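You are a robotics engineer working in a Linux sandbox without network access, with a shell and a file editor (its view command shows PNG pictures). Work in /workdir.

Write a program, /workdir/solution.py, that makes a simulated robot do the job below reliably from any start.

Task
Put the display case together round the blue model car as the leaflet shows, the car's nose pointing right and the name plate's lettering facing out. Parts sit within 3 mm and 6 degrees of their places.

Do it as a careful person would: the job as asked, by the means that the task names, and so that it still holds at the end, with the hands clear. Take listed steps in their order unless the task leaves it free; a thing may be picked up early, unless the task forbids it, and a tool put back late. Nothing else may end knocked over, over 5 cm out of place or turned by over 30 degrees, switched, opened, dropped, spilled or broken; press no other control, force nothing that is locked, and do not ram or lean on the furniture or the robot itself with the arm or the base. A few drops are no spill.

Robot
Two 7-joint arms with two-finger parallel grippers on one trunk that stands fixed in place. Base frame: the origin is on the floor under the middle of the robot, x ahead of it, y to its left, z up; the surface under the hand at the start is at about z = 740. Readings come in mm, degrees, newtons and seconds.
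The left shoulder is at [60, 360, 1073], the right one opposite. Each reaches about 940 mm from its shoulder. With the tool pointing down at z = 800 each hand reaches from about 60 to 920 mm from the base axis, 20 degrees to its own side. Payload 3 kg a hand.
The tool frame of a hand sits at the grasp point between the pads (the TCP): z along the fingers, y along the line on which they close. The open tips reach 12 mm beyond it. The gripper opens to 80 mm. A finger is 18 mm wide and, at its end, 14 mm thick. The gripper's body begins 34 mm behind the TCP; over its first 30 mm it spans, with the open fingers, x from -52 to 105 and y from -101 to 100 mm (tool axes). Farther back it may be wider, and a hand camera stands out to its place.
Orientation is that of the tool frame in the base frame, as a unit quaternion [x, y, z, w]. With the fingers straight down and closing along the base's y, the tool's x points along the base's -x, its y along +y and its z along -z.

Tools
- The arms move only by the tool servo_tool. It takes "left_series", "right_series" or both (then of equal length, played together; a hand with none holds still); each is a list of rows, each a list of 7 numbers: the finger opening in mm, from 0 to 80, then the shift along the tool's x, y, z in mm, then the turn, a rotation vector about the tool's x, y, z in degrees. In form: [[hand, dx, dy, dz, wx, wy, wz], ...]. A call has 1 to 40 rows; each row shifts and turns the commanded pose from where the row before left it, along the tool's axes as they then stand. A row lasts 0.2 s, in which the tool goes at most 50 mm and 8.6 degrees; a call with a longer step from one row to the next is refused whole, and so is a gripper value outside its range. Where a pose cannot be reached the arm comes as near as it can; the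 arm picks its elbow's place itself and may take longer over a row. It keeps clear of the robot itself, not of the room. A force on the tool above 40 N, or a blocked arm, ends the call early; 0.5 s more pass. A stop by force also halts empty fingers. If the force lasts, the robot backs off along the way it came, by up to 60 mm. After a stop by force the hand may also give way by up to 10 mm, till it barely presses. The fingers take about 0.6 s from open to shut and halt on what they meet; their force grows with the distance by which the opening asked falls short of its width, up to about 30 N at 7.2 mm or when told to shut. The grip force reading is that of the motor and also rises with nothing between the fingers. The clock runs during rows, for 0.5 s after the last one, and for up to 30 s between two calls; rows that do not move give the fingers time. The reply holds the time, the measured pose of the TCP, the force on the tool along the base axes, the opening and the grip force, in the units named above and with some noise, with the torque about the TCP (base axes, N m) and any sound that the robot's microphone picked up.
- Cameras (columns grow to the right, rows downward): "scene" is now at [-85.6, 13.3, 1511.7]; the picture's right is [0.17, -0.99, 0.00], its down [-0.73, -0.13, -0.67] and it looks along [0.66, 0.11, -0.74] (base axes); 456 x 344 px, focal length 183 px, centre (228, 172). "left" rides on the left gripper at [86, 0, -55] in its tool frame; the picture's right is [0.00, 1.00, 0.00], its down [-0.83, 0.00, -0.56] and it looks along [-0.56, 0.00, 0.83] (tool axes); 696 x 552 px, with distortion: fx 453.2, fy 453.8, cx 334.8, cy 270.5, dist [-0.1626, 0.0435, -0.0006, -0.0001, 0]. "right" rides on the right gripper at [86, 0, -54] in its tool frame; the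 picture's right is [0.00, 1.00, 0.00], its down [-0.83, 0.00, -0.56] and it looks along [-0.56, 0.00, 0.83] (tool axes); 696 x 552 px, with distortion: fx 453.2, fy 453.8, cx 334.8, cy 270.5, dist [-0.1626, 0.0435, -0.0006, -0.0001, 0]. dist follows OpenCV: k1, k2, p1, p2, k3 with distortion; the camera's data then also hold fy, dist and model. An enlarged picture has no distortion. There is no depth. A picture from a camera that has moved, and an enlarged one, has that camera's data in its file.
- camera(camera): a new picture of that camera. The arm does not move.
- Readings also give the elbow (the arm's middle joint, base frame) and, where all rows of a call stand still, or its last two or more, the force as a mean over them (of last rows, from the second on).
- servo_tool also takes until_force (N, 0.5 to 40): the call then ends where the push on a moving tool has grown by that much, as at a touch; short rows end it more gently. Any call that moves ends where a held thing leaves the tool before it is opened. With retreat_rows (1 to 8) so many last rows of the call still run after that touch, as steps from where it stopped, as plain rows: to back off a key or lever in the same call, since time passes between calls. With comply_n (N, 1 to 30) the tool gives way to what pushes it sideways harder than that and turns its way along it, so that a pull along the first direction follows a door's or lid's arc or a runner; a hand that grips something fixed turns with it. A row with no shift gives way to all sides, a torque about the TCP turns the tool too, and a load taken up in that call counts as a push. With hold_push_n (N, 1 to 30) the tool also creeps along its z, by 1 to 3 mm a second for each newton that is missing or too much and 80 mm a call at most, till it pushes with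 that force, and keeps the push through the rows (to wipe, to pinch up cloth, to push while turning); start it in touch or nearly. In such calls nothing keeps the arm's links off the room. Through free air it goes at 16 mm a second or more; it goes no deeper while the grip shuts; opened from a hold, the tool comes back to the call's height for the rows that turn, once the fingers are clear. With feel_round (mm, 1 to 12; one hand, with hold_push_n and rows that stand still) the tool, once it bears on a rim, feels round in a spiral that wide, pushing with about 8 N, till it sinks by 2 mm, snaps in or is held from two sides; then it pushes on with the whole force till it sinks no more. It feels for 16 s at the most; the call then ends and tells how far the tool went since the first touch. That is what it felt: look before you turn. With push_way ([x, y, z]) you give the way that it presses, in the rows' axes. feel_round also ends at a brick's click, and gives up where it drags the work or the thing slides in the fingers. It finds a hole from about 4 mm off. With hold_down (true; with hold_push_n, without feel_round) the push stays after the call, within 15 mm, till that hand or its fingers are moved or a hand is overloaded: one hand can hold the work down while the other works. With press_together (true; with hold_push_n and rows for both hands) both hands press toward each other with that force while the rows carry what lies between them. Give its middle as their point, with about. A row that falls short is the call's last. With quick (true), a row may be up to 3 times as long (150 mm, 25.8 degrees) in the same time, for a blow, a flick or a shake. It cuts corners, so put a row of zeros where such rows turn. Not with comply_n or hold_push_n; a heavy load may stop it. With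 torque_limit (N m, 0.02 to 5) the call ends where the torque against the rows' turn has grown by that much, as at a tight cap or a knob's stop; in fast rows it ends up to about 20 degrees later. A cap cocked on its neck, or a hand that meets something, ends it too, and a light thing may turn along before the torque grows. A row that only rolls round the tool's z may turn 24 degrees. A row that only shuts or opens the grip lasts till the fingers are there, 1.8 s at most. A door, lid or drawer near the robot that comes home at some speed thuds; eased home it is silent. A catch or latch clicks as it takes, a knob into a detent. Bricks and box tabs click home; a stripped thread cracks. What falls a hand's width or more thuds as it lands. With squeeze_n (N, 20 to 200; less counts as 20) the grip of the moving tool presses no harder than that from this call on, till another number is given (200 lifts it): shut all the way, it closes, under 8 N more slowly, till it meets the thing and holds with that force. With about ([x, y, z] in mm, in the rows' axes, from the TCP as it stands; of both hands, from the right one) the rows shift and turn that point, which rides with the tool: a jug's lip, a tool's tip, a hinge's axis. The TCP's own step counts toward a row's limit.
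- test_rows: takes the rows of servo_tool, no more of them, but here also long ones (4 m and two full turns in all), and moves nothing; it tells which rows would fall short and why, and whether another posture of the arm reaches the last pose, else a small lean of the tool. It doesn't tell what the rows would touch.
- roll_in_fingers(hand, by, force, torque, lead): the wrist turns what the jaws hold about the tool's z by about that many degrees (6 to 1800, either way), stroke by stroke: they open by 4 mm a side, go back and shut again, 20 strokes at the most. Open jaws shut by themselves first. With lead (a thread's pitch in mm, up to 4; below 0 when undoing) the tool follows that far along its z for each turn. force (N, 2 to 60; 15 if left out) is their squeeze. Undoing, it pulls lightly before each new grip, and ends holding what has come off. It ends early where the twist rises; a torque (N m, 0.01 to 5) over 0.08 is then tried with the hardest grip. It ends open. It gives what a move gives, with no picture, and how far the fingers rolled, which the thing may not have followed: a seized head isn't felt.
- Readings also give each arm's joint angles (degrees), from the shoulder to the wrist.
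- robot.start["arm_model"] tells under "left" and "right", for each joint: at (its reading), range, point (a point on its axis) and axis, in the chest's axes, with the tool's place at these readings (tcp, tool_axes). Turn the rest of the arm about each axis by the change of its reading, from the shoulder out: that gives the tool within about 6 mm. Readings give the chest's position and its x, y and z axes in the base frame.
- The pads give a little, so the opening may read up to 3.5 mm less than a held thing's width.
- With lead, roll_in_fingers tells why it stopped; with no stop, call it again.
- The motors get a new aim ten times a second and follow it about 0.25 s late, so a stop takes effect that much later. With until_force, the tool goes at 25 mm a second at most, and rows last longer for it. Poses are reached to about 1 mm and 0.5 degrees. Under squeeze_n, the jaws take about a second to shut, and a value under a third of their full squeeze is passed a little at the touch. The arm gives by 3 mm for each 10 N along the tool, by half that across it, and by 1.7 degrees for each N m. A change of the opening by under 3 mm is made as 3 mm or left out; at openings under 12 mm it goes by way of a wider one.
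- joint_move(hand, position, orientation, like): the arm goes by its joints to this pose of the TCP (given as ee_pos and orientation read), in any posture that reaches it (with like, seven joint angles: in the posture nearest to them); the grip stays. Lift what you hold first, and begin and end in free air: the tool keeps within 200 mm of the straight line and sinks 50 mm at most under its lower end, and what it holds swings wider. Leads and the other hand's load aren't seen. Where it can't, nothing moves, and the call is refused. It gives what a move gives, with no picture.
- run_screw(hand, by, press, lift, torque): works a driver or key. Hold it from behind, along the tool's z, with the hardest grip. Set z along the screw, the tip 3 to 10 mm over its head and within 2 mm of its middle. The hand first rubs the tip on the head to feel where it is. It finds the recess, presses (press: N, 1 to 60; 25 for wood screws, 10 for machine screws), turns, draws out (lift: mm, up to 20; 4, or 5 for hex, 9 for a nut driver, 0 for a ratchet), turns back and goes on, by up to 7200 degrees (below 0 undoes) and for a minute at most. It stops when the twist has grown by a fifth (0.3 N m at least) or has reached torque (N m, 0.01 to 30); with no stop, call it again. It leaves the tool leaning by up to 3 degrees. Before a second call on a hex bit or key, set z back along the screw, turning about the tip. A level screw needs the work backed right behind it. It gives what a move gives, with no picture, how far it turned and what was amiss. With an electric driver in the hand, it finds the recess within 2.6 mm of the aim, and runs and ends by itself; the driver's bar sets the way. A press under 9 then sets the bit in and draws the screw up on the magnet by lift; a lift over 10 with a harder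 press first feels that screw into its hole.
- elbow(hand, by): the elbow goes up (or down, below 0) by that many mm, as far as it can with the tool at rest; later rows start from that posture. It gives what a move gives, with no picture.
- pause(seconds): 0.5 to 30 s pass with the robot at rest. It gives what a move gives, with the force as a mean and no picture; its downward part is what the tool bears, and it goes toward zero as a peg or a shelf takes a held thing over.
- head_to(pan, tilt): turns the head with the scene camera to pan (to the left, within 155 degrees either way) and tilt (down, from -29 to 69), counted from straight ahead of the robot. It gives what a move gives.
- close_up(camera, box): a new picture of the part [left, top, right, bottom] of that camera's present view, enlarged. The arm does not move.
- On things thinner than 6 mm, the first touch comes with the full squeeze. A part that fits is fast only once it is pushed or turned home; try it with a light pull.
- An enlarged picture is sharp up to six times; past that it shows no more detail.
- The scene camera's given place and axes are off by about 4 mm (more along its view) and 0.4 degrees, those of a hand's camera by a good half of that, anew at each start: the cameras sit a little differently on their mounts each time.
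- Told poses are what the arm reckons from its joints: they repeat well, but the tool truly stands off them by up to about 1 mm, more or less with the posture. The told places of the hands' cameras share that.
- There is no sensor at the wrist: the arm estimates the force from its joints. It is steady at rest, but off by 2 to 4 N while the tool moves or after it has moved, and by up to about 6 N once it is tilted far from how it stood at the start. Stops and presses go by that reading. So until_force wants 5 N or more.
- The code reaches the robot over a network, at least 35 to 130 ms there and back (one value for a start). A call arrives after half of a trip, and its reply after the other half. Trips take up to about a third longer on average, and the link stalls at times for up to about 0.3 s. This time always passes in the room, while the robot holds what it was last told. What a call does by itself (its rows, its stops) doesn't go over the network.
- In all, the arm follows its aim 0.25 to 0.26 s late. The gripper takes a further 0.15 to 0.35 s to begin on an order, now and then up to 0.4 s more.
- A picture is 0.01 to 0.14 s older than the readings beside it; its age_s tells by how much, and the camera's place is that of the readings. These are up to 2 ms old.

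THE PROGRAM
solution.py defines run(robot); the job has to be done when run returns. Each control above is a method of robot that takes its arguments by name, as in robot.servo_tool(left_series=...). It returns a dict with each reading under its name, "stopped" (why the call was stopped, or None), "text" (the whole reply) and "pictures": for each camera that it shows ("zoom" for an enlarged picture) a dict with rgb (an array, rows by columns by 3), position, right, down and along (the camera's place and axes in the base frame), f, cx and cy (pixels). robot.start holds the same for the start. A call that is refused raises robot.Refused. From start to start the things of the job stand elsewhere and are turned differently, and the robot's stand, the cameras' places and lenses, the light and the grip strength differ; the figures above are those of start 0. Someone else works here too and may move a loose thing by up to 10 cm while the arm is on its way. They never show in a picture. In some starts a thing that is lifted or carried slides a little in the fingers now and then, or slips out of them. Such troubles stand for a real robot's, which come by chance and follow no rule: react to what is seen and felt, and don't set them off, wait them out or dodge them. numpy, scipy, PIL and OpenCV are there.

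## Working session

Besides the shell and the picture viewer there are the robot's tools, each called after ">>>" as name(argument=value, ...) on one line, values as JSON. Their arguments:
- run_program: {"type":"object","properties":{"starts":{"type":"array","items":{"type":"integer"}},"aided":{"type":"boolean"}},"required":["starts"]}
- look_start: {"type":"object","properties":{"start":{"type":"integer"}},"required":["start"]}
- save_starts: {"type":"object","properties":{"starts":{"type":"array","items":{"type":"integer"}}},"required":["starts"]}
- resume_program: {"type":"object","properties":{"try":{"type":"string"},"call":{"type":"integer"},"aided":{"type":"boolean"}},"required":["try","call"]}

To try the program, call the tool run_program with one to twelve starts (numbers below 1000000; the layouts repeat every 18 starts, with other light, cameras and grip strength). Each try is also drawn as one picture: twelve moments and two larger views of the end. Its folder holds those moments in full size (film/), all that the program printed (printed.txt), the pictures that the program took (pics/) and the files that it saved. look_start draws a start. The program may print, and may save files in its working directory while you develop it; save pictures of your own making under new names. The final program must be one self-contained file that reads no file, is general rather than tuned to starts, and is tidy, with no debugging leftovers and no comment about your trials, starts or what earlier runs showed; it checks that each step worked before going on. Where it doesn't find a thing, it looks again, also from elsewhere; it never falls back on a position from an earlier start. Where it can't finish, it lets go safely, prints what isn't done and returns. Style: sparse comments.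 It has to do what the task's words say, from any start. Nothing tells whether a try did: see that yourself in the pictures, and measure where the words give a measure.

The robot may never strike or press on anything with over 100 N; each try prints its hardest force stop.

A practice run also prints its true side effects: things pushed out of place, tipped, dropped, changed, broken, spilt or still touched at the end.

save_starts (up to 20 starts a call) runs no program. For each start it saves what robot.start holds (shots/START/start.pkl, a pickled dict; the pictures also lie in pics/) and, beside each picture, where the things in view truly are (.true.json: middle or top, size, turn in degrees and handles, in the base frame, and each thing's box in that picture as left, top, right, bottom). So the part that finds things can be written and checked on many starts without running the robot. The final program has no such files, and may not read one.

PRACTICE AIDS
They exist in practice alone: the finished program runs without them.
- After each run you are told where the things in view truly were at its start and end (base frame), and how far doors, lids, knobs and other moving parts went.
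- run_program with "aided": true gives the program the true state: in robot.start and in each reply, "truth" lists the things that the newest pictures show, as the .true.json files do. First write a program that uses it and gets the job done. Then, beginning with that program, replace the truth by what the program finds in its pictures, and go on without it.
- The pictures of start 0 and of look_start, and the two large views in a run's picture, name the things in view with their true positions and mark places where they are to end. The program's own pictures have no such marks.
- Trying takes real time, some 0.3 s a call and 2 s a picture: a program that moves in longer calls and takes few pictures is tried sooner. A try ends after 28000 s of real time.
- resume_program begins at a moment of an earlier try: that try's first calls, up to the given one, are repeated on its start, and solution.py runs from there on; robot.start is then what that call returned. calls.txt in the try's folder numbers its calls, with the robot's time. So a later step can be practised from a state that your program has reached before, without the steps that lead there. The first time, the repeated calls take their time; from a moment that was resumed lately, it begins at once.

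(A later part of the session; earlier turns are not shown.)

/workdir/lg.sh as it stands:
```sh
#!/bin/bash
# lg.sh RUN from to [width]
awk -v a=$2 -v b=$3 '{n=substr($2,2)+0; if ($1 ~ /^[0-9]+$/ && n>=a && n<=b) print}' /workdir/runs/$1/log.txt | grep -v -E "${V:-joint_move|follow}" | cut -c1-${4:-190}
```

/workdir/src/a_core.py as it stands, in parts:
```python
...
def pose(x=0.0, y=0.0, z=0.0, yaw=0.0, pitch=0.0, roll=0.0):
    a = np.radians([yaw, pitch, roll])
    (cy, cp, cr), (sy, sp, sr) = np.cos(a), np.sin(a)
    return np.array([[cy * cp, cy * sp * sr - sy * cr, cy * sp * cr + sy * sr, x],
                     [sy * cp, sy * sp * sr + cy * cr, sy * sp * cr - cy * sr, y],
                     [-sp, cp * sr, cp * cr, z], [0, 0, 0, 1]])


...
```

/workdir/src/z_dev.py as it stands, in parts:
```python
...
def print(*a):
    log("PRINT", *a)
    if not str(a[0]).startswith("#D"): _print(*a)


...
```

```bash
cd /workdir && python ev.py 045_start41 170
```

```text
== 045_start41 [' 709 #182 END elbow -367.00 cpu 111.94']
  167 #34 down True 15.47 [ 0.11 -0.82 15.47 0.01 -0.08 0.09] [ 2.3 -1.6 1.6]
  169 #34 the post did not go home
  448 #87 FOUND long pane [ 16. -160. 6.] tilt 51
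  448 #87 plan long pane right 0.99 7.60
  479 #92 grip 4.30 [ 2.13 10.41 -0.32 -1.55 -0.43 0.23]
  483 #92 the grip on the long pane failed
  515 #97 FOUND long pane [ 17. -162. 7.] tilt 40
  515 #97 plan long pane left 0.81 5.85
  548 #102 grip 2.50 [ 0.09 5.53 -2.17 -1.14 0.32 0.42]
  568 #106 inspect long pane 168 [0.17 0.48 0.33 0.26] [-7.2 0.39 14.88 0.14 14.46 -0.18] [-0.2 -0.03 -0.49] SLID
  572 #110 inspect long pane 174 [0.17 0.47 0.1 0.35] [-8.16 0.38 16.95 0.15 18.11 -0.07] [-0.49 0.02 -0.64] SLID
  575 #114 inspect long pane 183 [0.11 0.45 0.15 0.35] [-7.58 0.86 14.49 0.1 17.41 -0.16] [-0.24 -0.08 -0.6 ] SLID
  578 #118 inspect long pane 185 [0.15 0.52 0.23 0.47] [-7.5 0.91 14.44 0.05 21.77 0.2 ] [-0.31 0.01 -0.46] SLID
  586 #118 down True 41.60 [ 0.25 -0.31 41.6 -0.15 0.18 -0. ] [ 2.7 -3. 2.7]
  588 #118 the long pane did not go home
  590 #122 inspect long pane 166 [0.16 0.48 0.29 0.2 ] [-6.75 0.49 13.85 0.32 14.51 -0.23] [-0.13 -0.06 -0.6 ] SLID
  594 #126 inspect long pane 172 [0.21 0.46 0.16 0.31] [-7.4 0. 17.24 0.11 17.78 -0.28] [-0.44 -0.03 -0.73] SLID
  597 #130 inspect long pane 177 [0.2 0.43 0.12 0.37] [-7.48 0.48 15.91 0.11 18.53 -0.03] [-0.34 0. -0.48] SLID
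  600 #134 inspect long pane 175 [0.16 0.47 0.18 0.34] [-7.7 0.43 15.95 0.21 18.73 -0.09] [-0.22 -0.04 -0.45] SLID
  608 #134 down True 41.56 [ 0.32 0.02 41.56 0.01 0.5 -0.13] [ 2.6 -3.3 2.6]
  610 #134 the long pane did not go home
  612 #138 inspect long pane 170 [0.19 0.44 0.01 0.29] [-7.82 0.56 14.41 0.14 15.77 -0.07] [-0.21 -0.02 -0.39] SLID
  616 #142 inspect long pane 170 [0.19 0.46 0.16 0.31] [-8.1 0.1 18.5 0.26 17.99 -0.3 ] [-0.26 -0.03 -0.45] SLID
  619 #146 inspect long pane 181 [0.17 0.48 0.18 0.37] [-8.26 0.91 12.68 0.01 17.68 -0.16] [-0.32 -0.05 -0.61] SLID
  622 #150 inspect long pane 175 [0.2 0.47 0.18 0.35] [-8.54 0.58 13.3 0.06 18.16 -0.07] [-0.4 0.01 -0.6 ] SLID
  632 #150 down True 41.05 [-0.93 0.65 41.05 -0.08 0.3 -0.14] [ 2. -3.8 2.6]
  635 #150 the long pane did not go home
  637 #154 inspect long pane 172 [0.18 0.47 0.3 0.27] [-7.68 0.68 12.71 0.27 14.35 -0.25] [-0.1 -0.07 -0.61] SLID
  641 #158 inspect long pane 186 [0.14 0.54 0.29 0.47] [-8.43 0.79 13.51 -0.25 21.64 0.46] [-0.63 0.01 -0.82] SLID
  644 #162 inspect long pane 166 [0.2 0.45 0.14 0.32] [-8.19 0.12 17.93 0.13 18.06 -0.26] [-0.41 -0.02 -0.67] SLID
  647 #166 inspect long pane 185 [0.12 0.54 0.33 0.47] [-8.12 0.8 14.42 -0.08 21.17 0.11] [-0.6 0.06 -0.77] SLID
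  654 #166 down True 41.51 [ 0.72 -0.98 41.51 -0.17 0.18 -0.11] [ 1.7 -3.1 2.3]
  657 #166 the long pane did not go home
  659 #170 inspect long pane 172 [0.11 0.47 0.33 0.31] [-8.36 0.57 15.84 0.15 15.68 -0.11] [-0.09 -0.07 -0.48] SLID
  663 #174 inspect long pane 179 [0.16 0.36 0.13 0.43] [-4.92 0.3 6.21 -0.06 17.99 -0.24] [-0.44 -0.03 -0.92] SLID
  666 #178 inspect long pane 167 [0.2 0.47 0.16 0.32] [-7.53 0.23 18.01 0.09 18.29 -0.37] [-0.27 -0.11 -0.67] SLID
  669 #182 inspect long pane 179 [0.19 0.54 0.27 0.48] [-8.88 0.68 15.75 -0.1 22.2 0.27] [-0.47 -0.05 -0.84] SLID
  679 #182 down True 38.90 [-0.88 3.23 38.9 0.09 0.29 -0.09] [ 0.5 -1.9 1.8]
  682 #182 the long pane did not go home
  682 #182 Stopped: the long pane cannot be set down as it is held
  682 #182 the long pane cannot be set down as it is held
  709 #182 Not done: long pane, short pane, short pane, lid, name plate
```

```bash
cd /workdir && ./lg.sh 045_start38 32 67 170 | cut -c1-150 | head -70; cat sh.py
```

```text
 156 #32 anchor right 426 0.75 [ 0.15 0.08 0.04 -0.02 -0.03 -0.02] [0.39 0.25 0.47]
 156 #32 inspect corner post 153 [0.63 0.56] [-0.2 0.4 0.24 -0.04 -0.29 -0.14] [ 0.19 -0.09 -0.37] 
 159 #32 hover [0.62 0.3 0.35]
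 161 #32 down True -0.83 [ 0.55 -0.19 -0.83 -0.15 0.01 -0. ] [ 0.8 -1.8 1.1]
 166 #33 anchor left 289 0.65 [ 0.29 -0.19 -0.6 -0.07 0.06 -0.02] [0.43 0.11 0.3 ]
 166 #33 check 105 0.69 [-0.61 -0.07 -0.15 0.11 -0.4 -0.05] 0.63
 166 #33 plan corner post left 2.04 1.00 [814.76 55.35 820.13 0.02 -30. 0. 0.04] [13.5 0. 23.38 0. 30. 0. ]
 173 #34 anchor left 297 0.77 [ 0.15 0.18 -0.19 -0.02 -0.04 -0.03] [0.15 0.14 0.3 ]
 176 #35 anchor left 233 0.91 [-0.07 0.83 -0.37 0.07 -0.08 -0.04] [0.23 0.64 0.76]
 180 #36 anchor left 350 0.74 [ 0.41 -0.74 -0.71 -0.2 -0.01 -0.06] [0.15 0.21 0.47]
 183 #37 anchor left 0 0.00 [0. 0. 0. 0. 0. 0.] [1.8 1.8 1.5]
 183 #37 pick corner post left 103 [0.7] [-0.33 -0.11 -0.67 -0.04 -0.03 0.1 ]
 185 #38 pick corner post left 206 [0.7 0.6] [ 0.22 0.04 -0.17 -0.04 0.01 0.32]
 189 #38 grip 14.00 [-0.21 -0.03 0.35 -0.22 0.11 -0.05]
 198 #39 anchor left 80 0.86 [ 0.65 -0.36 -0.73 -0.02 0.07 -0.07] [0.67 0.51 0.65]
 198 #40 anchor right 206 0.68 [ 1.24 -0.66 -0.34 0.03 -0.08 0.04] [0.2 0.63 0.68]
 198 #40 inspect corner post 179 [0.63 0.63] [-0.6 -0.08 0.28 -0.33 0.45 -0.7 ] [ 0.28 0.11 -0.65] 
 200 #41 anchor left 77 0.83 [ 0.08 0.14 -0.5 -0.03 0. 0. ] [0.64 0.41 0.54]
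 200 #42 anchor right 160 0.78 [-0.09 0.16 0.01 -0.01 -0.01 0.04] [0.22 0.64 0.68]
 200 #42 inspect corner post 167 [0.65 0.53] [ 0.42 0.12 0.52 -0.27 0.14 -0.42] [-0.23 -0.35 -0.39] 
 203 #42 hover [0.13 0.29 0.9 ]
 204 #42 down True 15.13 [ 0.29 0.53 15.13 -0.19 -0.11 -0.18] [ 0.3 -0.8 -0.8]
 206 #42 PRINT the corner post did not go home
 216 #43 anchor left 80 0.85 [ 0.76 -0.09 -0.61 -0.05 0.06 -0.03] [0.68 0.53 0.66]
 216 #44 anchor right 205 0.64 [ 1.35 -0.43 -0.12 0.02 -0.1 0.02] [0.21 0.63 0.69]
 216 #44 inspect corner post 191 [0.66 0.68] [-0.62 0.3 -0.63 -0.25 0.01 -0.55] [ 0.15 0.03 -0.53] 
 219 #45 anchor left 77 0.82 [-0.22 -0.21 -0.32 0.02 -0.02 -0.01] [0.65 0.42 0.54]
 219 #46 anchor right 157 0.78 [-0.15 -0.04 0.18 -0.01 -0.04 0.09] [0.21 0.63 0.68]
 219 #46 inspect corner post 191 [0.71 0.61] [ 0.34 -0.32 0.24 -0.26 0.05 -0.58] [-0.33 -0.31 -0.33] 
 221 #46 hover [0.33 0.66 0.45]
 223 #46 down True 14.04 [-0.18 -0.31 14.04 -0.09 0.13 0.15] [ 0.7 -1.4 1. ]
 225 #46 PRINT the corner post did not go home
 234 #47 anchor left 79 0.85 [ 0.77 -0.36 -0.85 -0.04 0.07 -0.05] [0.69 0.52 0.65]
 234 #48 anchor right 199 0.65 [ 1.12 -0.66 -0.05 0.03 -0.09 0.03] [0.21 0.63 0.69]
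 234 #48 inspect corner post 209 [0.73 0.66] [-0.32 0.05 -0.08 -0.23 0.07 -0.23] [ 0.13 -0.16 -0.35] 
 237 #49 anchor left 76 0.81 [-0.32 -0.05 -0.03 0.02 -0.05 -0.01] [0.65 0.43 0.54]
 237 #50 anchor right 165 0.77 [-0.11 -0.01 -0.03 -0. -0.05 0.04] [0.21 0.63 0.67]
 237 #50 inspect corner post 211 [0.73 0.59] [ 0.24 -0.09 0.24 0.02 0.15 -0.01] [-0.26 -0.15 -0.17] 
 240 #50 hover [0.47 0.38 0.46]
 242 #50 down True 14.22 [-0.25 -0.51 14.22 0.33 -0.16 -0.01] [1.3 0. 1.4]
 243 #50 PRINT the corner post did not go home
 253 #51 anchor left 78 0.85 [ 0.71 -0.49 -0.88 -0.04 0.06 -0.04] [0.68 0.54 0.65]
 253 #52 anchor right 198 0.67 [ 1.16 -0.59 -0.07 0.02 -0.04 0.05] [0.2 0.63 0.69]
 253 #52 inspect corner post 210 [0.72 0.7 ] [-0.16 -0.08 -0.17 0.02 0.07 0.03] [-0.08 -0.09 -0.37] 
 256 #53 anchor left 74 0.76 [-0.27 -0. 0.29 0.04 -0.07 0. ] [0.66 0.45 0.55]
 256 #54 anchor right 174 0.78 [ 0.01 0.01 0.1 0. -0.03 0.04] [0.2 0.63 0.67]
 256 #54 inspect corner post 213 [0.73 0.65] [ 0.2 0.13 -0.12 -0.01 0.03 -0.04] [-0.35 -0.22 -0.13] 
 258 #54 hover [0.38 0.33 0.5 ]
 260 #54 down True 15.65 [ 0.31 0.59 15.65 0.09 0.12 -0.1 ] [-0.2 -2.2 -0.4]
 262 #54 PRINT the corner post did not go home
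 271 #55 anchor left 78 0.87 [ 0.99 -0.26 -0.78 -0.03 0.05 -0.03] [0.69 0.54 0.66]
 271 #56 anchor right 197 0.65 [ 1.25 -0.45 -0.21 0.02 -0.08 0.06] [0.21 0.64 0.69]
 271 #56 inspect corner post 208 [0.71 0.65] [-0.43 0.26 -0.06 -0.11 0.55 -0.05] [ 0.21 -0.17 -0.37] 
 274 #57 anchor left 75 0.83 [-0.35 -0.22 0.21 0.01 -0.05 0.02] [0.66 0.45 0.54]
 274 #58 anchor right 168 0.78 [ 0.02 0.01 0.04 0.01 -0.02 0. ] [0.2 0.63 0.68]
 274 #58 inspect corner post 206 [0.72 0.62] [ 0.26 -0.17 -0. 0.13 -0.03 -0. ] [-0.43 -0.28 -0.09] 
 277 #58 hover [0.19 1.06 0.62]
 277 #58 hover [0.31 0.32 0.03]
 279 #58 down True 14.51 [-0.64 0.13 14.51 -0.12 0.03 0.21] [ 1. -1.5 1.9]
 281 #58 PRINT the corner post did not go home
 291 #59 anchor left 0 0.00 [0. 0. 0. 0. 0. 0.] [1.8 1.8 1.5]
 291 #60 anchor right 491 0.61 [ 0.98 -0.88 0.19 -0.05 0.04 0.04] [0.11 0.57 0.7 ]
 291 #60 inspect corner post 164 [0.66 0.53] [ 0.17 -0.07 -0.02 0.02 0. -0.07] [-0.44 0.48 0.07] 
 294 #61 anchor left 0 0.00 [0. 0. 0. 0. 0. 0.] [1.8 1.8 1.5]
 294 #62 anchor right 515 0.54 [-0.12 0.02 0.1 -0.05 0.03 0.07] [0.12 0.56 0.7 ]
 294 #62 inspect corner post 150 [0.65 0.45] [-0.11 0.14 -0.1 -0.01 -0.16 0.04] [-0. 0.18 0.04] 
 297 #62 hover [0.52 0.94 0.37]
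 297 #62 hover [0.32 0.64 0.17]
 299 #62 down True 15.60 [ 1.33 -0.7 15.6 0.23 -0.25 -0.02] [-0.9 -0.9 1.2]
 301 #62 PRINT the corner post did not go home
from lib import *
# sh.py run scale cols n n n ...   (overlay of the world model after anchoring; env RAW=1: none)
run,sc,cols=sys.argv[1],float(sys.argv[2]),int(sys.argv[3]); ims=[]
for n in sys.argv[4:]:
    c,arm=replay(run,int(n)); c.track_plinth=lambda *a:0; v=c.anchored(arm) if not os.environ.get('RAW') else c.look(arm)
    if arm.load: arm.load.pose=arm.pose@arm.held
    im=draw(v,[] if os.environ.get('RAW') else [c.plinth]+[p for p in c.parts if p.pose is not None],sc,gain=1.2)
    ims.append(label(im,n))
save('/workdir/tmp/m.png',ims,cols,False)
```

```bash
cd /workdir && ./lg.sh 045_start38 63 80 170 | cut -c1-150 | head -30; python sh.py 045_start38 1.3 2 49 50; cat lib.py
```

```text
 309 #63 anchor left 0 0.00 [0. 0. 0. 0. 0. 0.] [1.8 1.8 1.5]
 309 #64 anchor right 492 0.61 [ 1.14 -1.03 -0.06 -0.05 0.05 0.01] [0.11 0.57 0.7 ]
 309 #64 inspect corner post 168 [0.68 0.51] [ 0.03 -0.29 0.01 0. -0.01 -0.01] [-0.72 0.75 0.22] 
 312 #65 anchor left 0 0.00 [0. 0. 0. 0. 0. 0.] [1.8 1.8 1.5]
 312 #66 anchor right 517 0.53 [-0.1 0.1 0.09 -0.03 0.05 0.07] [0.12 0.55 0.71]
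 312 #66 inspect corner post 157 [0.65 0.52] [ 0.05 0.28 0.09 -0.04 -0. -0. ] [0.2 0.24 0.24] 
 315 #66 hover [0.07 0.51 0.58]
 318 #66 down True -0.17 [-0.28 1.61 -0.17 -0.04 -0.01 0.28] [ 0.3 -1.7 0.8]
 322 #67 anchor left 0 0.00 [0. 0. 0. 0. 0. 0.] [1.8 1.8 1.5]
 322 #67 check 125 0.68 [-0.18 0.99 -0.36 -0.07 -0.39 -0.83] 106.87
 322 #67 plan corner post left 2.41 1.00 [814.4 56.37 819.77 -0.48 -30.39 -0. -0.78] [13.5 0. 23.38 0. 30. 0. ]
 329 #68 anchor left 295 0.77 [-0.01 -0.08 -0.43 -0. 0.01 -0.05] [0.15 0.14 0.3 ]
 332 #69 anchor left 398 0.81 [ 0.53 -0.69 -0.56 -0.17 -0.03 -0.03] [0.14 0.19 0.42]
 337 #70 anchor left 345 0.86 [-0.18 0.36 -1.12 0.01 0.03 -0.06] [0.18 0.2 0.32]
 342 #71 anchor left 0 0.00 [0. 0. 0. 0. 0. 0.] [1.8 1.8 1.5]
 342 #71 pick corner post left 103 [0.65] [-0.16 -0.85 -0.49 0.02 -0.01 -0.05]
 344 #72 pick corner post left 195 [0.66 0.55] [ 0.3 0.05 -0.2 -0.02 0.08 -0.1 ]
 348 #72 grip 14.00 [0.12 0.34 0.25 0.07 0.05 0.12]
 357 #73 anchor left 80 0.85 [ 0.79 -0.29 -0.71 -0.04 0.06 -0.04] [0.68 0.51 0.65]
 357 #74 anchor right 209 0.67 [ 1.22 -0.58 -0.01 0.03 -0.09 -0. ] [0.2 0.63 0.67]
 357 #74 inspect corner post 181 [0.67 0.64] [-1.11 -0.12 -0.51 -0.17 0.3 -0.4 ] [ 0.45 -0.04 -0.63] 
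 359 #75 anchor left 77 0.79 [-0.02 -0.48 -0.04 0.04 -0.06 0.01] [0.64 0.41 0.54]
 359 #76 anchor right 162 0.75 [ 0.03 -0.03 0.11 0.01 -0.02 0.11] [0.21 0.63 0.67]
 359 #76 inspect corner post 166 [0.64 0.61] [ 0.22 -0.5 0.15 -0.34 0.2 -0.72] [-0.5 -0.42 -0.41] 
 360 #76 hover [0.35 0.13 0.15]
 363 #76 down True -0.61 [-0.21 -0.4 -0.61 -0.07 -0.13 0.15] [-1.3 -1.8 0.9]
 368 #77 anchor left 98 0.89 [-0.11 -0.06 -0.78 -0.06 0.06 -0.03] [0.75 0.4 0.58]
 368 #77 check 114 0.69 [-0.39 0.25 -0.29 0.09 0.04 0.29] 0.55
 368 #77 plan corner post left 1.07 0.73 [814.73 105.35 820.13 0.01 -22. 0. 0.04] [10.11 0. 25.03 0. 22. 0. ]
 374 #78 anchor left 655 0.78 [ 0.49 -0.25 -0.87 -0.01 -0.02 0.02] [0.2 0.1 0.27]
anchor left 76 0.8088542676598315 [-0.32 -0.05 -0.03  0.02 -0.05 -0.01] [0.65 0.43 0.54]
anchor right 165 0.7749033971614712 [-0.11 -0.01 -0.03 -0.   -0.05  0.04] [0.21 0.63 0.67]
import glob,pickle,sys,time,os
for _f in sorted(glob.glob('/workdir/src/[a-y]_*.py')): exec(compile(open(_f).read(),_f,'exec'))
np.set_printoptions(precision=2,suppress=True,linewidth=200)
def ld(f): return pickle.load(open(glob.glob(f)[0],'rb'))
def truth(p,name): return [t for t in p['truth'] if name in t['name']]
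def draw(view,things,sc=2,crop=None,col=(0,0,255),gain=1.4,im=None):
    if im is None:
        im=cv2.resize((255*(np.clip(view.rgb,0,255)/255)**(1/gain)).astype(np.uint8)[...,::-1],None,fx=sc,fy=sc,interpolation=cv2.INTER_CUBIC)
    for t in things:
        e=t.shape.edges; P=apply(t.pose,e[:,:3]); s=view.shows(P,t); uv=(view.pixels(P[s])+.5)*sc-.5
        for u,v in uv: cv2.circle(im,(int(round(u*16)),int(round(v*16))),12,col,-1,cv2.LINE_AA,4)
    if crop is not None: im=im[int(crop[1]*sc):int(crop[3]*sc),int(crop[0]*sc):int(crop[2]*sc)]
    return im
def save(name,ims,cols=2,flip=True):
    h=max(i.shape[0] for i in ims); w=max(i.shape[1] for i in ims)
    ims=[np.pad(i[::-1,::-1] if flip else i,((0,h-i.shape[0]),(0,w-i.shape[1]),(0,0))) for i in ims]
    while len(ims)%cols: ims.append(np.zeros_like(ims[0]))
    cv2.imwrite(name,np.vstack([np.hstack(ims[i:i+cols]) for i in range(0,len(ims),cols)]))
def hand_of(p): return Thing(hand_shape(round(p['width'])),p['tool'])
def mount_of(p):
    v=View(p); rel=inv(v.told)@p['tool']
    f=Fit([(v,Thing(PADS,p['tool']))],lambda x:[inv(twist(x))@rel],[2,2,4,.1,.1,.15]); return twist(f.x),f
def view_of(p,m):
    v=View(p,m); v.hands=[Thing(hand_shape(round(w)),T) for T,w in p['arms'].values()] if 'arms' in p else []; return v
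def log(*a): print(*a)
class _R: pass
def replay(run,n):
    """cell, arm, view as they were at picture n of a dev run"""
    d=pickle.load(open(glob.glob(f'/workdir/runs/{run}/v{n:03d}.pkl')[0],'rb')); d['rgb']=cv2.imdecode(d['rgb'],1)
    r=_R(); r.start=pickle.load(open('/workdir/shots/0/start.pkl','rb')); c=Builder(r,kit_parts()); c.lay_out(d['kit'])
    for p,(m,s) in zip(c.parts,d['parts']): p.pose,p.seated=m,s
    for a in c.arms:
        a.pose,a.width=d['arms'][a.name]; a.aim=a.pose; a.grip=a.width
        if a.name==d['arm']: arm=a
    arm.mount,arm.offset,arm.white,arm.held=d['mount'],d['offset'],d['white'],d['held']
    arm.load=None if d['load'] is None else c.parts[d['load']]
    if 'plinth' in d: c.plinth.pose=c.studs.pose=d['plinth']
    k=[n]
    def call(control,**kw):
        if control=='camera': k[0]=n; return {'pictures':{arm.name:d}}
        k[0]+=1; z=pickle.load(open(glob.glob(f'/workdir/runs/{run}/v{k[0]:03d}.pkl')[0],'rb')); z['rgb']=cv2.imdecode(z['rgb'],1); return {'pictures':{'zoom':z}}
    arm.call=call
    c.d=d
    return c,arm
def keep(*a): pass
def label(im,t,flip=True):
    im=np.ascontiguousarray(im[::-1,::-1]); cv2.putText(im,t,(4,18),0,.6,(0,0,255),2); return im
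def verdict(*a): pass
```

View /workdir/tmp/m.png

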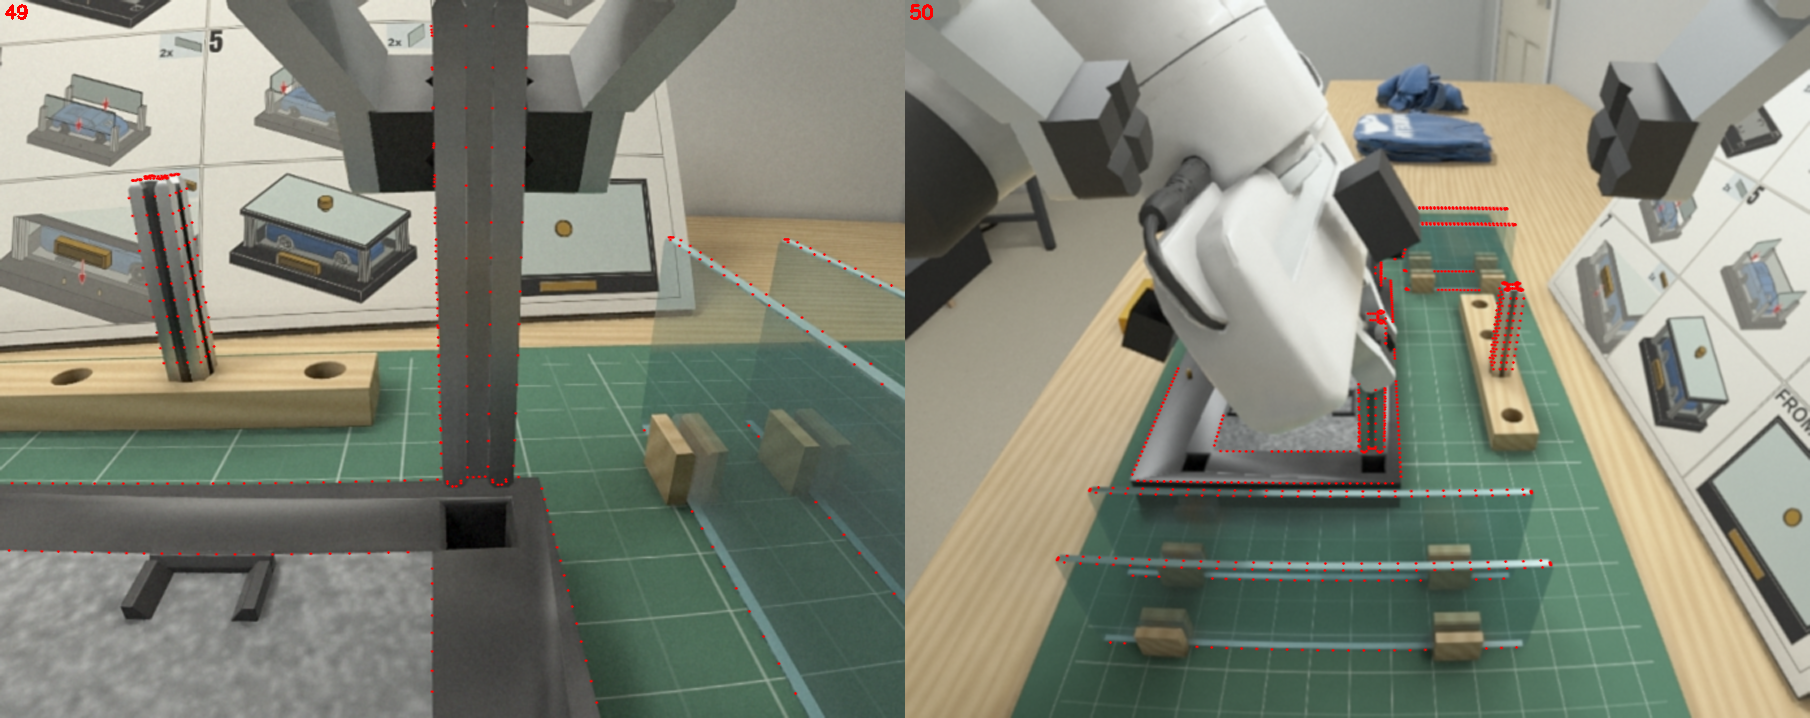

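```bash
cd /workdir && V="joint_move|follow|anchor" ./lg.sh 045_start47 55 112 170 | cut -c1-150 | head -60; python sh.py 045_start47 1.0 2 64 65 66 67 >/dev/null
```

```text
 274 #57 inspect long pane 153 [0.71 0.72 0.81 0.95] [ 0.02 0.85 -0.29 -0.27 0.21 -0.11] [-0.02 0.01 0.21] 
 277 #57 hover [0.96 0.25 0.93]
 278 #57 hover [1.1 0.35 0.43]
 279 #57 hover [1.1 0.35 0.48]
 285 #57 down True -0.03 [-0.23 0.33 -0.03 -0.06 0.3 0.27] [ 0.7 -0.7 2.9]
 290 #58 check 74 0.93 [ 0.51 0. -0.38 -0.12 -0.56 0.03] 0.64
 290 #58 plan long pane right 0.87 0.00 [590.88 -99.79 805.99 0. -0. 0. 0.08] [ 0. 0. 22. 0. 0. 0.]
 310 #62 pick long pane right 88 [0.82] [ 0.23 0.05 0.03 -0.24 -0.03 -0.1 ]
 312 #63 pick long pane right 143 [0.82 0.72] [-0.01 -0.21 0.07 -0.05 0. -0.01]
 316 #63 grip 3.00 [ 0.11 0.23 -0.21 0.17 0.04 -0.09]
 327 #67 inspect long pane 180 [0.41 0.67 0.88 0.65] [ 0.24 0.36 -0.83 0.11 0.12 -0.19] [ 0.11 -0.19 0.13] 
 330 #67 hover [1.47 0.33 0.23]
 331 #67 hover [1.27 0.19 0.53]
 332 #67 hover [0.9 0.09 0.4 ]
 338 #67 down True 11.49 [ 1.49 -0.53 11.49 -0.02 -0.24 0.21] [ 0.3 4.6 -1.1]
 341 #67 PRINT the long pane did not go home
 349 #71 inspect long pane 200 [0.75 0.63 0.57 0.46] [1.48 0.62 3.84 1.07 3.44 0.01] [ 0.25 -0.28 0.7 ] SLID
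 353 #75 inspect long pane 179 [0.84 0.52 0.44 0.67] [-0.71 -0.06 -0.41 0.3 0.11 -0.02] [0.13 0.15 0.24] 
 356 #75 hover [0.52 0.22 0.98]
 360 #75 down True 34.09 [-0.57 -0.54 34.09 0.02 0.81 0.13] [-0.9 0.8 0.7]
 362 #75 PRINT the long pane did not go home
 371 #79 inspect long pane 195 [0.69 0.63 0.88 0.63] [ 1.88 -0.18 -3.19 0.82 17.25 -0.16] [ 0.21 -0.03 0.56] SLID
 375 #83 inspect long pane 187 [0.74 0.67 0.79 0.74] [ 0.54 -0.17 -0.71 0.12 0.14 -0.02] [ 0.23 -0. 0.66] 
 378 #83 hover [0.23 0.76 0.44]
 379 #83 hover [0.33 0.66 0.44]
 382 #83 down True 32.94 [-2.24 -0.47 32.94 -0.3 -0.79 -0.01] [-0.3 -0.2 1.5]
 385 #83 PRINT the long pane did not go home
 399 #87 inspect long pane 137 [0.62 0.7 0.73 0.71] [ -2.74 -1.06 -0.99 0.21 -19.66 -0.05] [ 0.79 -0.47 -0.17] SLID
 403 #91 inspect long pane 120 [0.67 0.83 0.96 0.96] [-0.63 -0.15 1.37 0.07 -0.03 0.03] [ 0.16 -0.22 0.19] 
 406 #91 hover [0.19 0.41 0.99]
 407 #91 down True 17.93 [ 1.41 1.29 17.93 -0.27 0.13 0.11] [-0.5 -0.4 1.1]
 409 #91 PRINT the long pane did not go home
 422 #95 inspect long pane 154 [0.66 0.63 0.83 0.68] [ 0.18 1.24 0.17 0.12 0.19 -0.01] [ 0.08 -0.01 0.78] 
 426 #95 hover [0.89 0.56 0.21]
 426 #95 hover [0.57 0.77 0.42]
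 427 #95 hover [0.14 0.42 0.14]
 431 #95 down True 34.38 [-0.34 2.53 34.38 -0.02 0.54 0.06] [-0.4 0.2 1.8]
 434 #95 PRINT the long pane did not go home
 446 #99 inspect long pane 158 [0.68 0.79 0.69 0.84] [-1.38 -0.91 -2.21 0.21 18.4 -0.05] [-0.06 0.23 -0.28] SLID
 451 #103 inspect long pane 134 [0.67 0.88 0.96 0.95] [-0.38 -0.3 0.69 -0.31 -0.03 -0.03] [-0.06 -0.16 -0.13] 
 454 #103 hover [0.36 0.54 0.47]
 455 #103 down True 17.95 [ 1.56 -0.91 17.95 0.11 -0.01 0.23] [-2.9 -0.2 0. ]
 456 #103 PRINT the long pane did not go home
 466 #107 inspect long pane 139 [0.67 0.78 0.97 0.86] [-3.1 -0.13 1.33 -0.14 -0.08 0.03] [1.04 0.09 0.13] SLID
 469 #111 inspect long pane 130 [0.68 0.8 0.96 0.85] [-0.27 0.65 -0.41 -0. -0.08 0.01] [-0. -0.16 0.02] 
 472 #111 hover [0.47 0.8 0.15]
 473 #111 hover [0.37 0.73 0.13]
 474 #111 hover [0.37 0.53 0.13]
 475 #111 down True 18.38 [ 0.31 1.74 18.38 0.03 0.03 0.15] [-2.8 0.4 0.1]
 477 #111 PRINT the long pane did not go home
```

View /workdir/tmp/m.png

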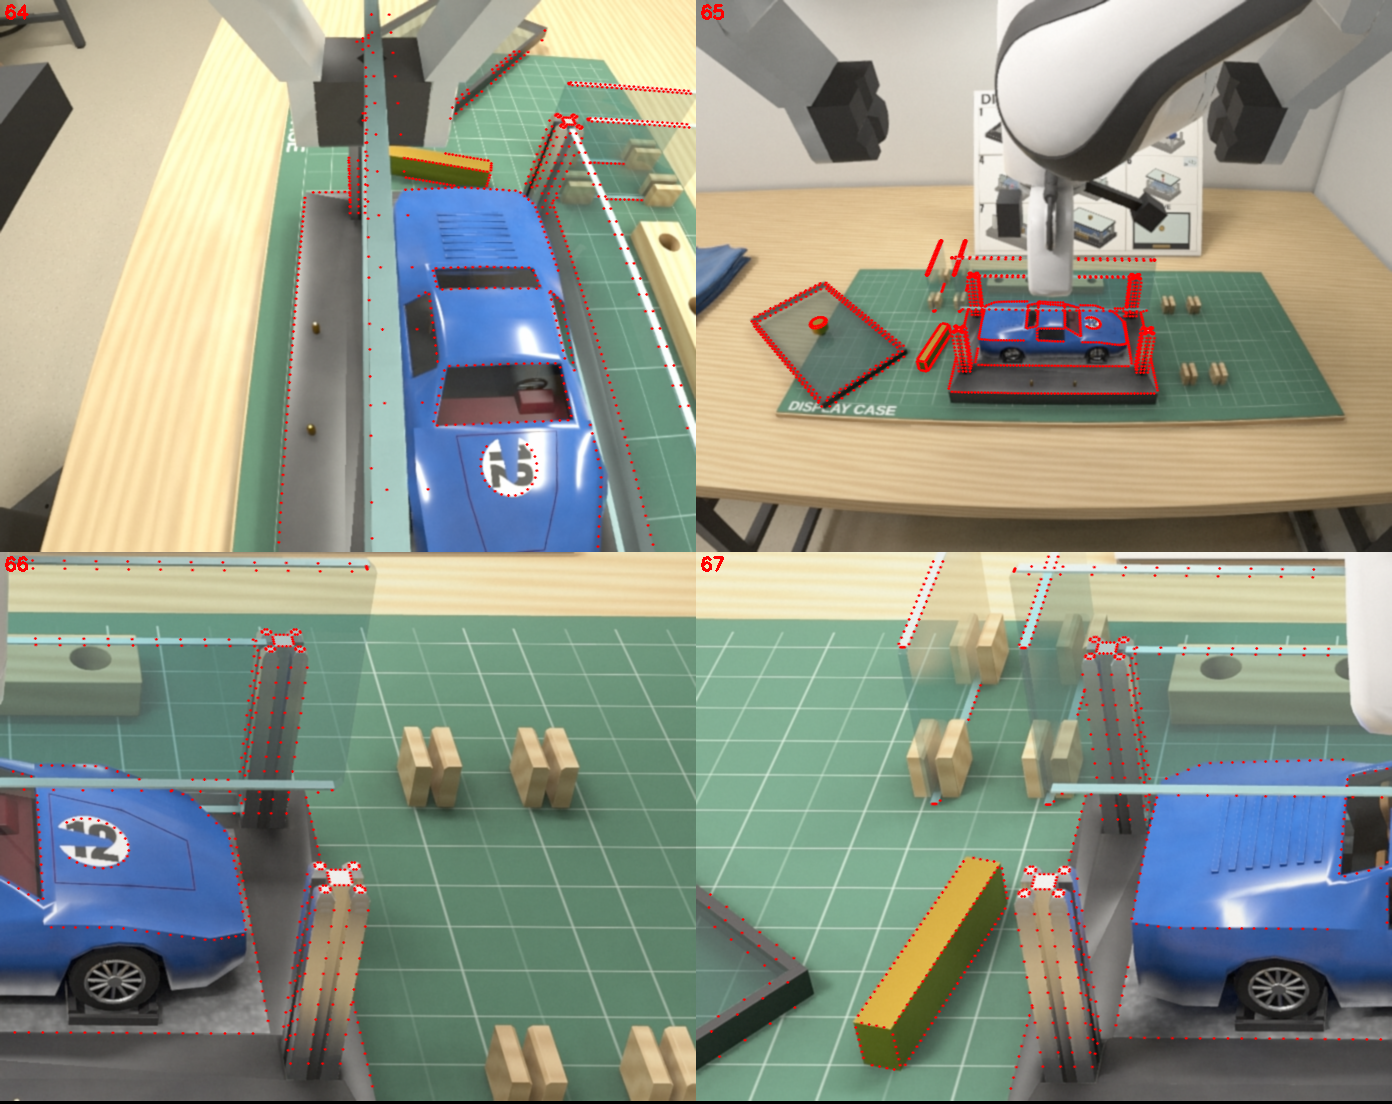

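```bash
cd /workdir && V="joint_move|follow|anchor" ./lg.sh 045_start41 78 106 200 | cut -c1-200 | head -40; python sh.py 045_start41 0.9 3 91 92 101 102 103 104 >/dev/null
```

```text
 410 #81 pick long pane right 74 [0.76] [ 0.4 0.2 -0.16 -0.05 0.03 0.07]
 412 #82 pick long pane right 128 [0.76 0.65] [ 0.11 0.1 0.07 -0.04 -0.07 -0.02]
 417 #82 grip 2.90 [ 0.19 -0.02 0.57 0.16 -0.08 0.17]
 421 #82 !! servo_tool right stopped in row 10 (right hand): the held thing left the tool; the commanded pose is now the measured one ['heard: thud'] [669.3 -41.3 946.4] [27. 28.5 0.9 99. -1.8 46.4 4.
 421 #82 PRINT the long pane slipped from the fingers
 433 #85 trace long pane 0.64 [ 11.09 -159.85 11.72 114.77 17.09 7.81]
 441 #86 recognise long pane ([0.69 0.77 0.71 0.69] 0.79 0.64 0.00) [ 15.96 -161.06 5.24 128.11 18.63 6.36]
 448 #87 recognise long pane ([0.69 0.78 0.74 0.71 0.69] 0.95 0.64 0.00) [ 15.89 -160.49 5.71 128.25 18.62 6.38]
 448 #87 FOUND long pane [ 16. -160. 6.] tilt 51
 448 #87 plan long pane right 0.99 7.60 [606.44 -46.24 793.62 -14.82 -25.88 -0. 200.53] [ 52.99 10.33 42.36 -27.65 -21.56 -5.38]
 473 #91 pick long pane right 58 [0.79] [-1.08 0.28 0.03 0.17 0.27 -0.03]
 475 #92 pick long pane right 115 [0.79 0.86] [-0.01 0.05 -0.1 0.04 0.21 -0.09]
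 479 #92 grip 4.30 [ 2.13 10.41 -0.32 -1.55 -0.43 0.23]
 483 #92 PRINT the grip on the long pane failed
 499 #95 trace long pane 0.57 [ 15.13 -161.62 12.21 126.99 20.36 7.18]
 507 #96 recognise long pane ([0.79 0.67 0.73 0.75] 0.84 0.55 0.00) [ 17.02 -163.26 7.02 138.56 20.88 7.21]
 515 #97 recognise long pane ([0.79 0.66 0.72 0.75 0.69] 0.89 0.54 0.00) [ 16.58 -162.21 6.72 138.58 20.97 7.09]
 515 #97 FOUND long pane [ 17. -162. 7.] tilt 40
 515 #97 plan long pane left 0.81 5.85 [ 607.69 -52.34 795.95 -17.03 -28.65 -0. -157.63] [ 52.27 5.32 44.14 -13.83 -21.89 -2.69]
 542 #101 pick long pane left 57 [0.72] [-1.44 -0.33 0.26 0.05 0.32 -0.13]
 544 #102 pick long pane left 114 [0.73 0.8 ] [-0.14 -0.08 0.13 0.01 0.37 -0.17]
 548 #102 grip 2.50 [ 0.09 5.53 -2.17 -1.14 0.32 0.42]
 568 #106 inspect long pane 168 [0.17 0.48 0.33 0.26] [-7.2 0.39 14.88 0.14 14.46 -0.18] [-0.2 -0.03 -0.49] SLID
```

View /workdir/tmp/m.png

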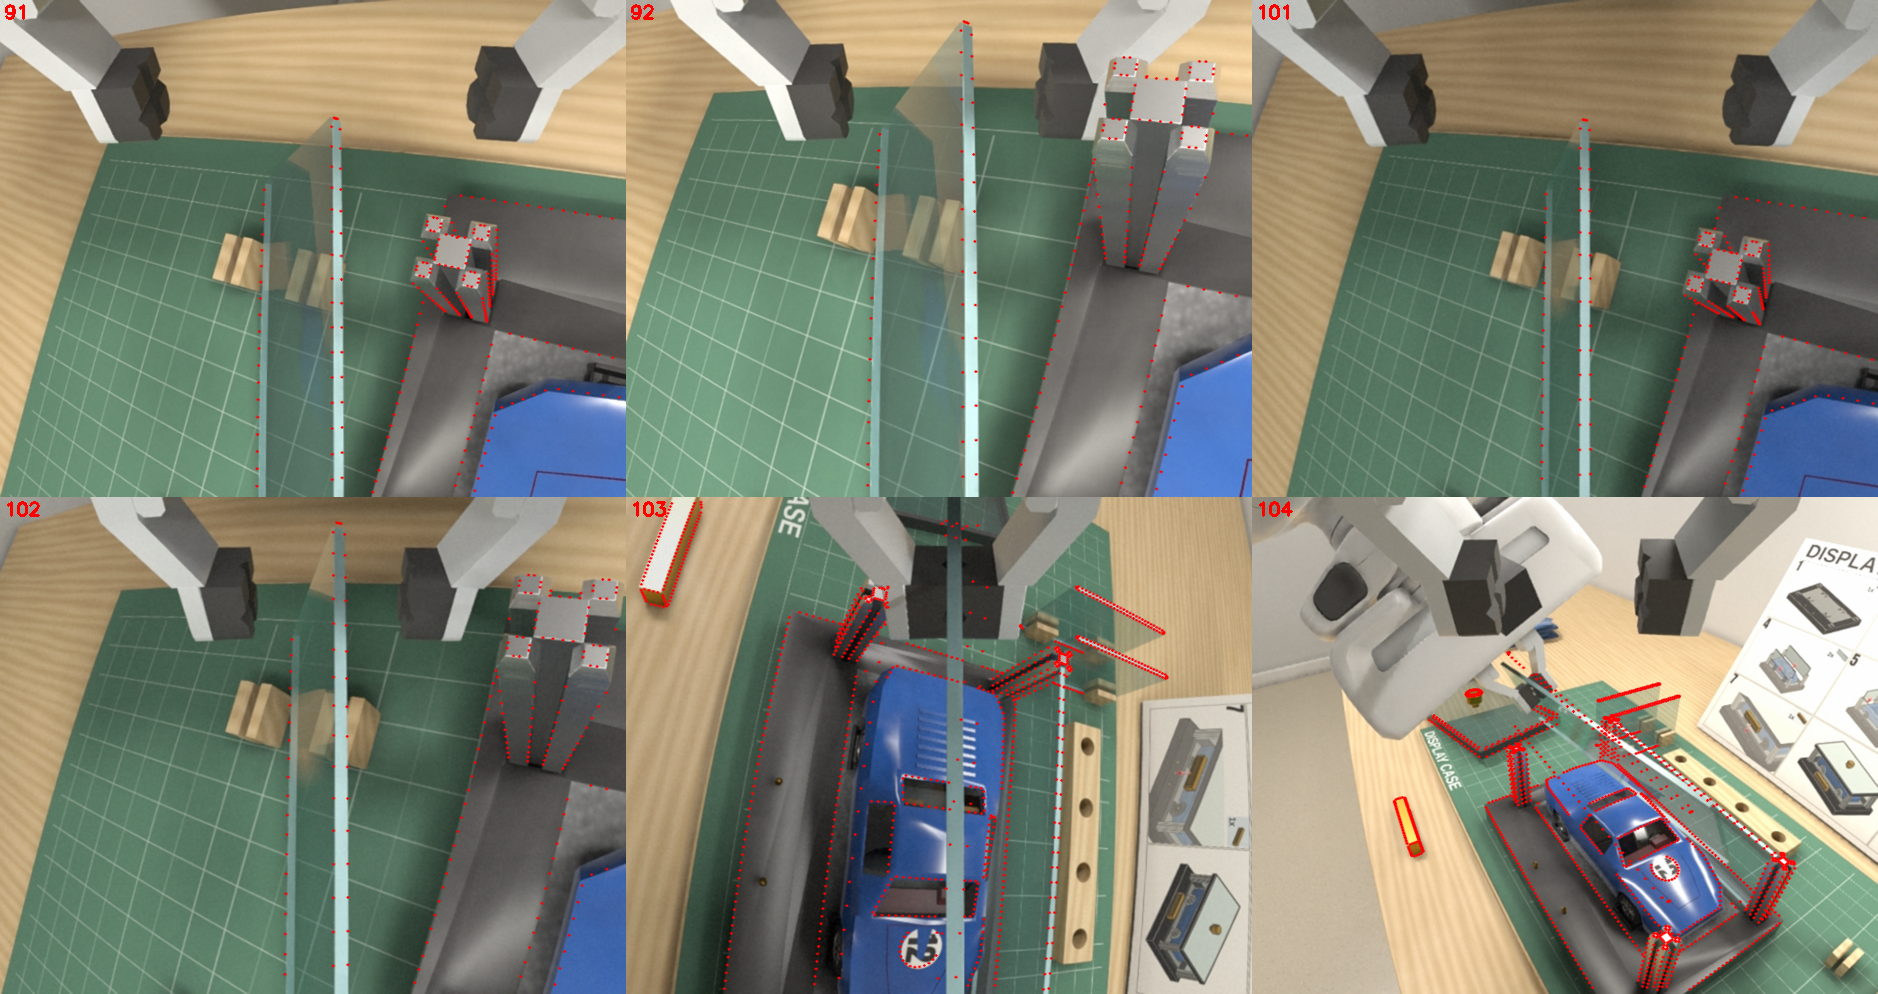

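```bash
cd /workdir && cat > tmp/q.py <<'E'
from lib import *
for g in LONG_PANE.grips:
    if g.skew and abs(g.pose[0,3])<1:
        h=inv(g.pose@pose(roll=g.skew)); print(g.skew, g.cost, 'pane normal in tool', h[:3,1].round(2), 'before', inv(g.pose)[:3,1].round(2))
E
python tmp/q.py; grep -n "skew" src/*.py | cut -c1-170; cat src/c_vision.py | sed -n 95,185p
```

```text
-14 3.25 pane normal in tool [0.   0.88 0.47] before [0.   0.97 0.24]
14 3.25 pane normal in tool [-0.    0.88 -0.47] before [-0.    0.97 -0.24]
-14 3.25 pane normal in tool [0.09 0.89 0.45] before [0.09 0.97 0.22]
14 3.25 pane normal in tool [-0.09  0.89 -0.45] before [-0.09  0.97 -0.22]
-14 3.25 pane normal in tool [-0.09  0.89  0.45] before [-0.09  0.97  0.22]
14 3.25 pane normal in tool [ 0.09  0.89 -0.45] before [ 0.09  0.97 -0.22]
-28 5.0 pane normal in tool [0.   0.56 0.83] before [0.   0.88 0.47]
28 5.0 pane normal in tool [-0.    0.56 -0.83] before [-0.    0.88 -0.47]
-28 5.0 pane normal in tool [0.18 0.58 0.8 ] before [0.18 0.88 0.44]
28 5.0 pane normal in tool [-0.18  0.58 -0.8 ] before [-0.18  0.88 -0.44]
-28 5.0 pane normal in tool [-0.18  0.58  0.8 ] before [-0.18  0.88  0.44]
28 5.0 pane normal in tool [ 0.18  0.58 -0.8 ] before [ 0.18  0.88 -0.44]
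src/b_shapes.py:142:# A grip is the tool's pose in the part's frame. The part turns by skew about the tool's x as the
src/b_shapes.py:144:Grip = collections.namedtuple("Grip", "pose width opening cost skew sink", defaults=(0, 0))
src/b_shapes.py:180:    grips += [Grip(pose(x, 0, 22, roll=skew) @ tool(lean=lean), 3, 14 + 0.7 * abs(skew), 1.5 + abs(x) / 25 + abs(skew) / 8, -skew)
src/b_shapes.py:181:              for x in places for lean in (0, 22, -22) for skew in (14, -14, 28, -28)]
src/c_vision.py:100:        skew = np.linalg.norm(strip[3:].sum(0) - strip[:2].sum(0), axis=2)[:, 1:-1] / 6
src/c_vision.py:103:        contrast = (np.maximum(slope - 2 * skew, 0) / level)[:, 1:-1]
src/g_build.py:35:            grip = grip._replace(pose=grip.pose @ pose(roll=grip.skew * holding))
src/g_build.py:57:            if other.cost < min(2.5, best.cost) and not other.skew and -0.8 < at[2, 2] < 0.3:
src/g_build.py:165:        return inv(grip.pose @ pose(x, 0, z + abs(grip.skew) / 4, roll=grip.skew))
        sideways = normals[:, ::-1] * (1, -1)
        strip = np.array([self.sample((pixels + k * sideways)[:, None] + steps[:, None] * normals[:, None])
                          for k in (-2, -1, 0, 1, 2)])
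        line = strip.mean(0)
        slope = np.linalg.norm(line[:, 2:] - line[:, :-2], axis=2)
        skew = np.linalg.norm(strip[3:].sum(0) - strip[:2].sum(0), axis=2)[:, 1:-1] / 6
        level = np.linalg.norm(line[:, 1:-1], axis=2) + 40
        a, b, c = slope[:, :-2], slope[:, 1:-1], slope[:, 2:]
        contrast = (np.maximum(slope - 2 * skew, 0) / level)[:, 1:-1]
        weight = np.where((b > a) & (b >= c), contrast ** 2 / (contrast ** 2 + 0.03 ** 2), 0)
        offset = steps[2:-2] + 0.25 * np.clip((a - c) / np.minimum(a - 2 * b + c, -1e-6), -1, 1)
        best = np.argsort(-weight, 1)[:, :most]
        return np.take_along_axis(offset, best, 1), np.take_along_axis(weight, best, 1)


class Fit:
    """Moves model edges onto picture edges.

    sights are (view, thing) pairs. vary(x) gives for each the pose of the thing in the camera's
    frame; x starts from zero and is expected within about sigma.
    """

    def __init__(self, sights, vary, sigma, starts=40):
        self.sights, self.vary, self.sigma = sights, vary, np.asarray(sigma, float)
        self.u = np.zeros(len(self.sigma))
        self.match, self.least, self.count, self.spread, self.matches = 0.0, 0.0, 0, self.sigma, np.zeros(len(sights))
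        for n in (starts, 1, 1):
            self.step(n)
        self.x = self.u * self.sigma

    def step(self, starts):
        nudges = np.vstack([np.zeros(len(self.u)), np.eye(len(self.u)) * 0.01])
        poses = [self.vary((self.u + d) * self.sigma) for d in nudges]
        slopes, offsets, weights, owners = [], [], [], []
        for i, (view, thing) in enumerate(self.sights):
            placed = thing.at(view.pose @ poses[0][i])
            edges = thing.shape.edges
            edges = edges[view.shows(apply(placed.pose, edges[:, :3]), placed)]
            if len(edges) < 3:
                continue
            uv = np.array([view.project(apply(p[i], edges[:, :3])) for p in poses])
            normals = unit(view.project(apply(poses[0][i], edges[:, :3] + edges[:, 3:])) - uv[0])[:, ::-1] * (1, -1)
            slope = ((uv[1:] - uv[0]) * normals).sum(2).T / 0.01
            blur = np.hypot(1, thing.shape.rough * view.focal[0] / apply(poses[0][i], edges[:, :3])[:, 2:])
            reach = np.clip(2.5 * np.median(np.linalg.norm(slope, axis=1)), 5, 40) if starts > 1 else 3 * np.median(blur) + 1
            offset, weight = view.crossings(uv[0], normals, round(reach), 8 if starts > 1 else 3)
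            slopes.append(slope / blur), offsets.append(offset / blur), weights.append(weight)
            owners += [i] * len(slope)
        if not slopes:
            return
        slope, offset, weight = map(np.vstack, (slopes, offsets, weights))
        rng = np.random.default_rng(0)
        d = np.vstack([np.zeros(len(self.u)), 1.2 * rng.standard_normal((40 * starts - 40, len(self.u)))])
        coarse = np.clip(0.25 * np.median(np.linalg.norm(slope, axis=1)), 1.5, 4) if starts > 1 else 1.0
        if starts > 1:
            some = rng.permutation(len(slope))[:120]
            miss = offset[some] - (d @ slope[some].T)[..., None]
            score = (weight[some] / (1 + (miss / coarse) ** 2)).max(2).mean(1) - 0.004 * (d ** 2).sum(1)
            d = d[np.r_[0, np.argsort(-score)[:starts]]]
        for width in np.geomspace(coarse, 0.8, 10 if starts > 1 else 5):
            miss = offset - (d @ slope.T)[..., None]
            near = weight * np.exp(-0.5 * (miss / width) ** 2)
            share = near / (near.sum(2, keepdims=True) + 0.2) / (2 * width) ** 2
            normal = (share.sum(2)[:, None] * slope.T) @ slope + np.eye(len(self.u))
            pull = (share * miss).sum(2) @ slope - self.u - d
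            d = d + np.linalg.solve(normal, pull[..., None])[..., 0]
        match = near.max(2).mean(1)
        best = np.argmax(match - 0.004 * ((self.u + d) ** 2).sum(1))
        self.u, self.match, self.count = self.u + d[best], match[best], len(slope)
        counts = np.bincount(owners, minlength=len(self.sights))
        self.matches = np.bincount(owners, near[best].max(1), len(self.sights)) / np.maximum(counts, 1)
        self.least = self.matches[counts > 12].min(initial=self.match)
        self.spread = np.sqrt(np.diag(np.linalg.inv(normal[best]))) * self.sigma


def locate(thing, views, sigma, pivot=None, starts=20, slack=1.2):
    """The thing's pose refined in the views.

    sigma holds shifts and turns in the pivot's frame; earlier views may be off from the last by slack.
    """
    pivot = thing.pose if pivot is None else pivot
    rest = inv(pivot) @ thing.pose
    before = [inv(view.pose) @ pivot for view in views]

    def vary(x):
        place = twist(x) @ rest
        return [shifted(m @ place, off) for m, off in zip(before, np.r_[x[6:], 0, 0, 0].reshape(-1, 3))]

    fit = Fit([(view, thing) for view in views], vary, np.r_[sigma, [slack] * (3 * len(views) - 3)], starts)
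    fit.pose = pivot @ twist(fit.x) @ rest
    return fit
```

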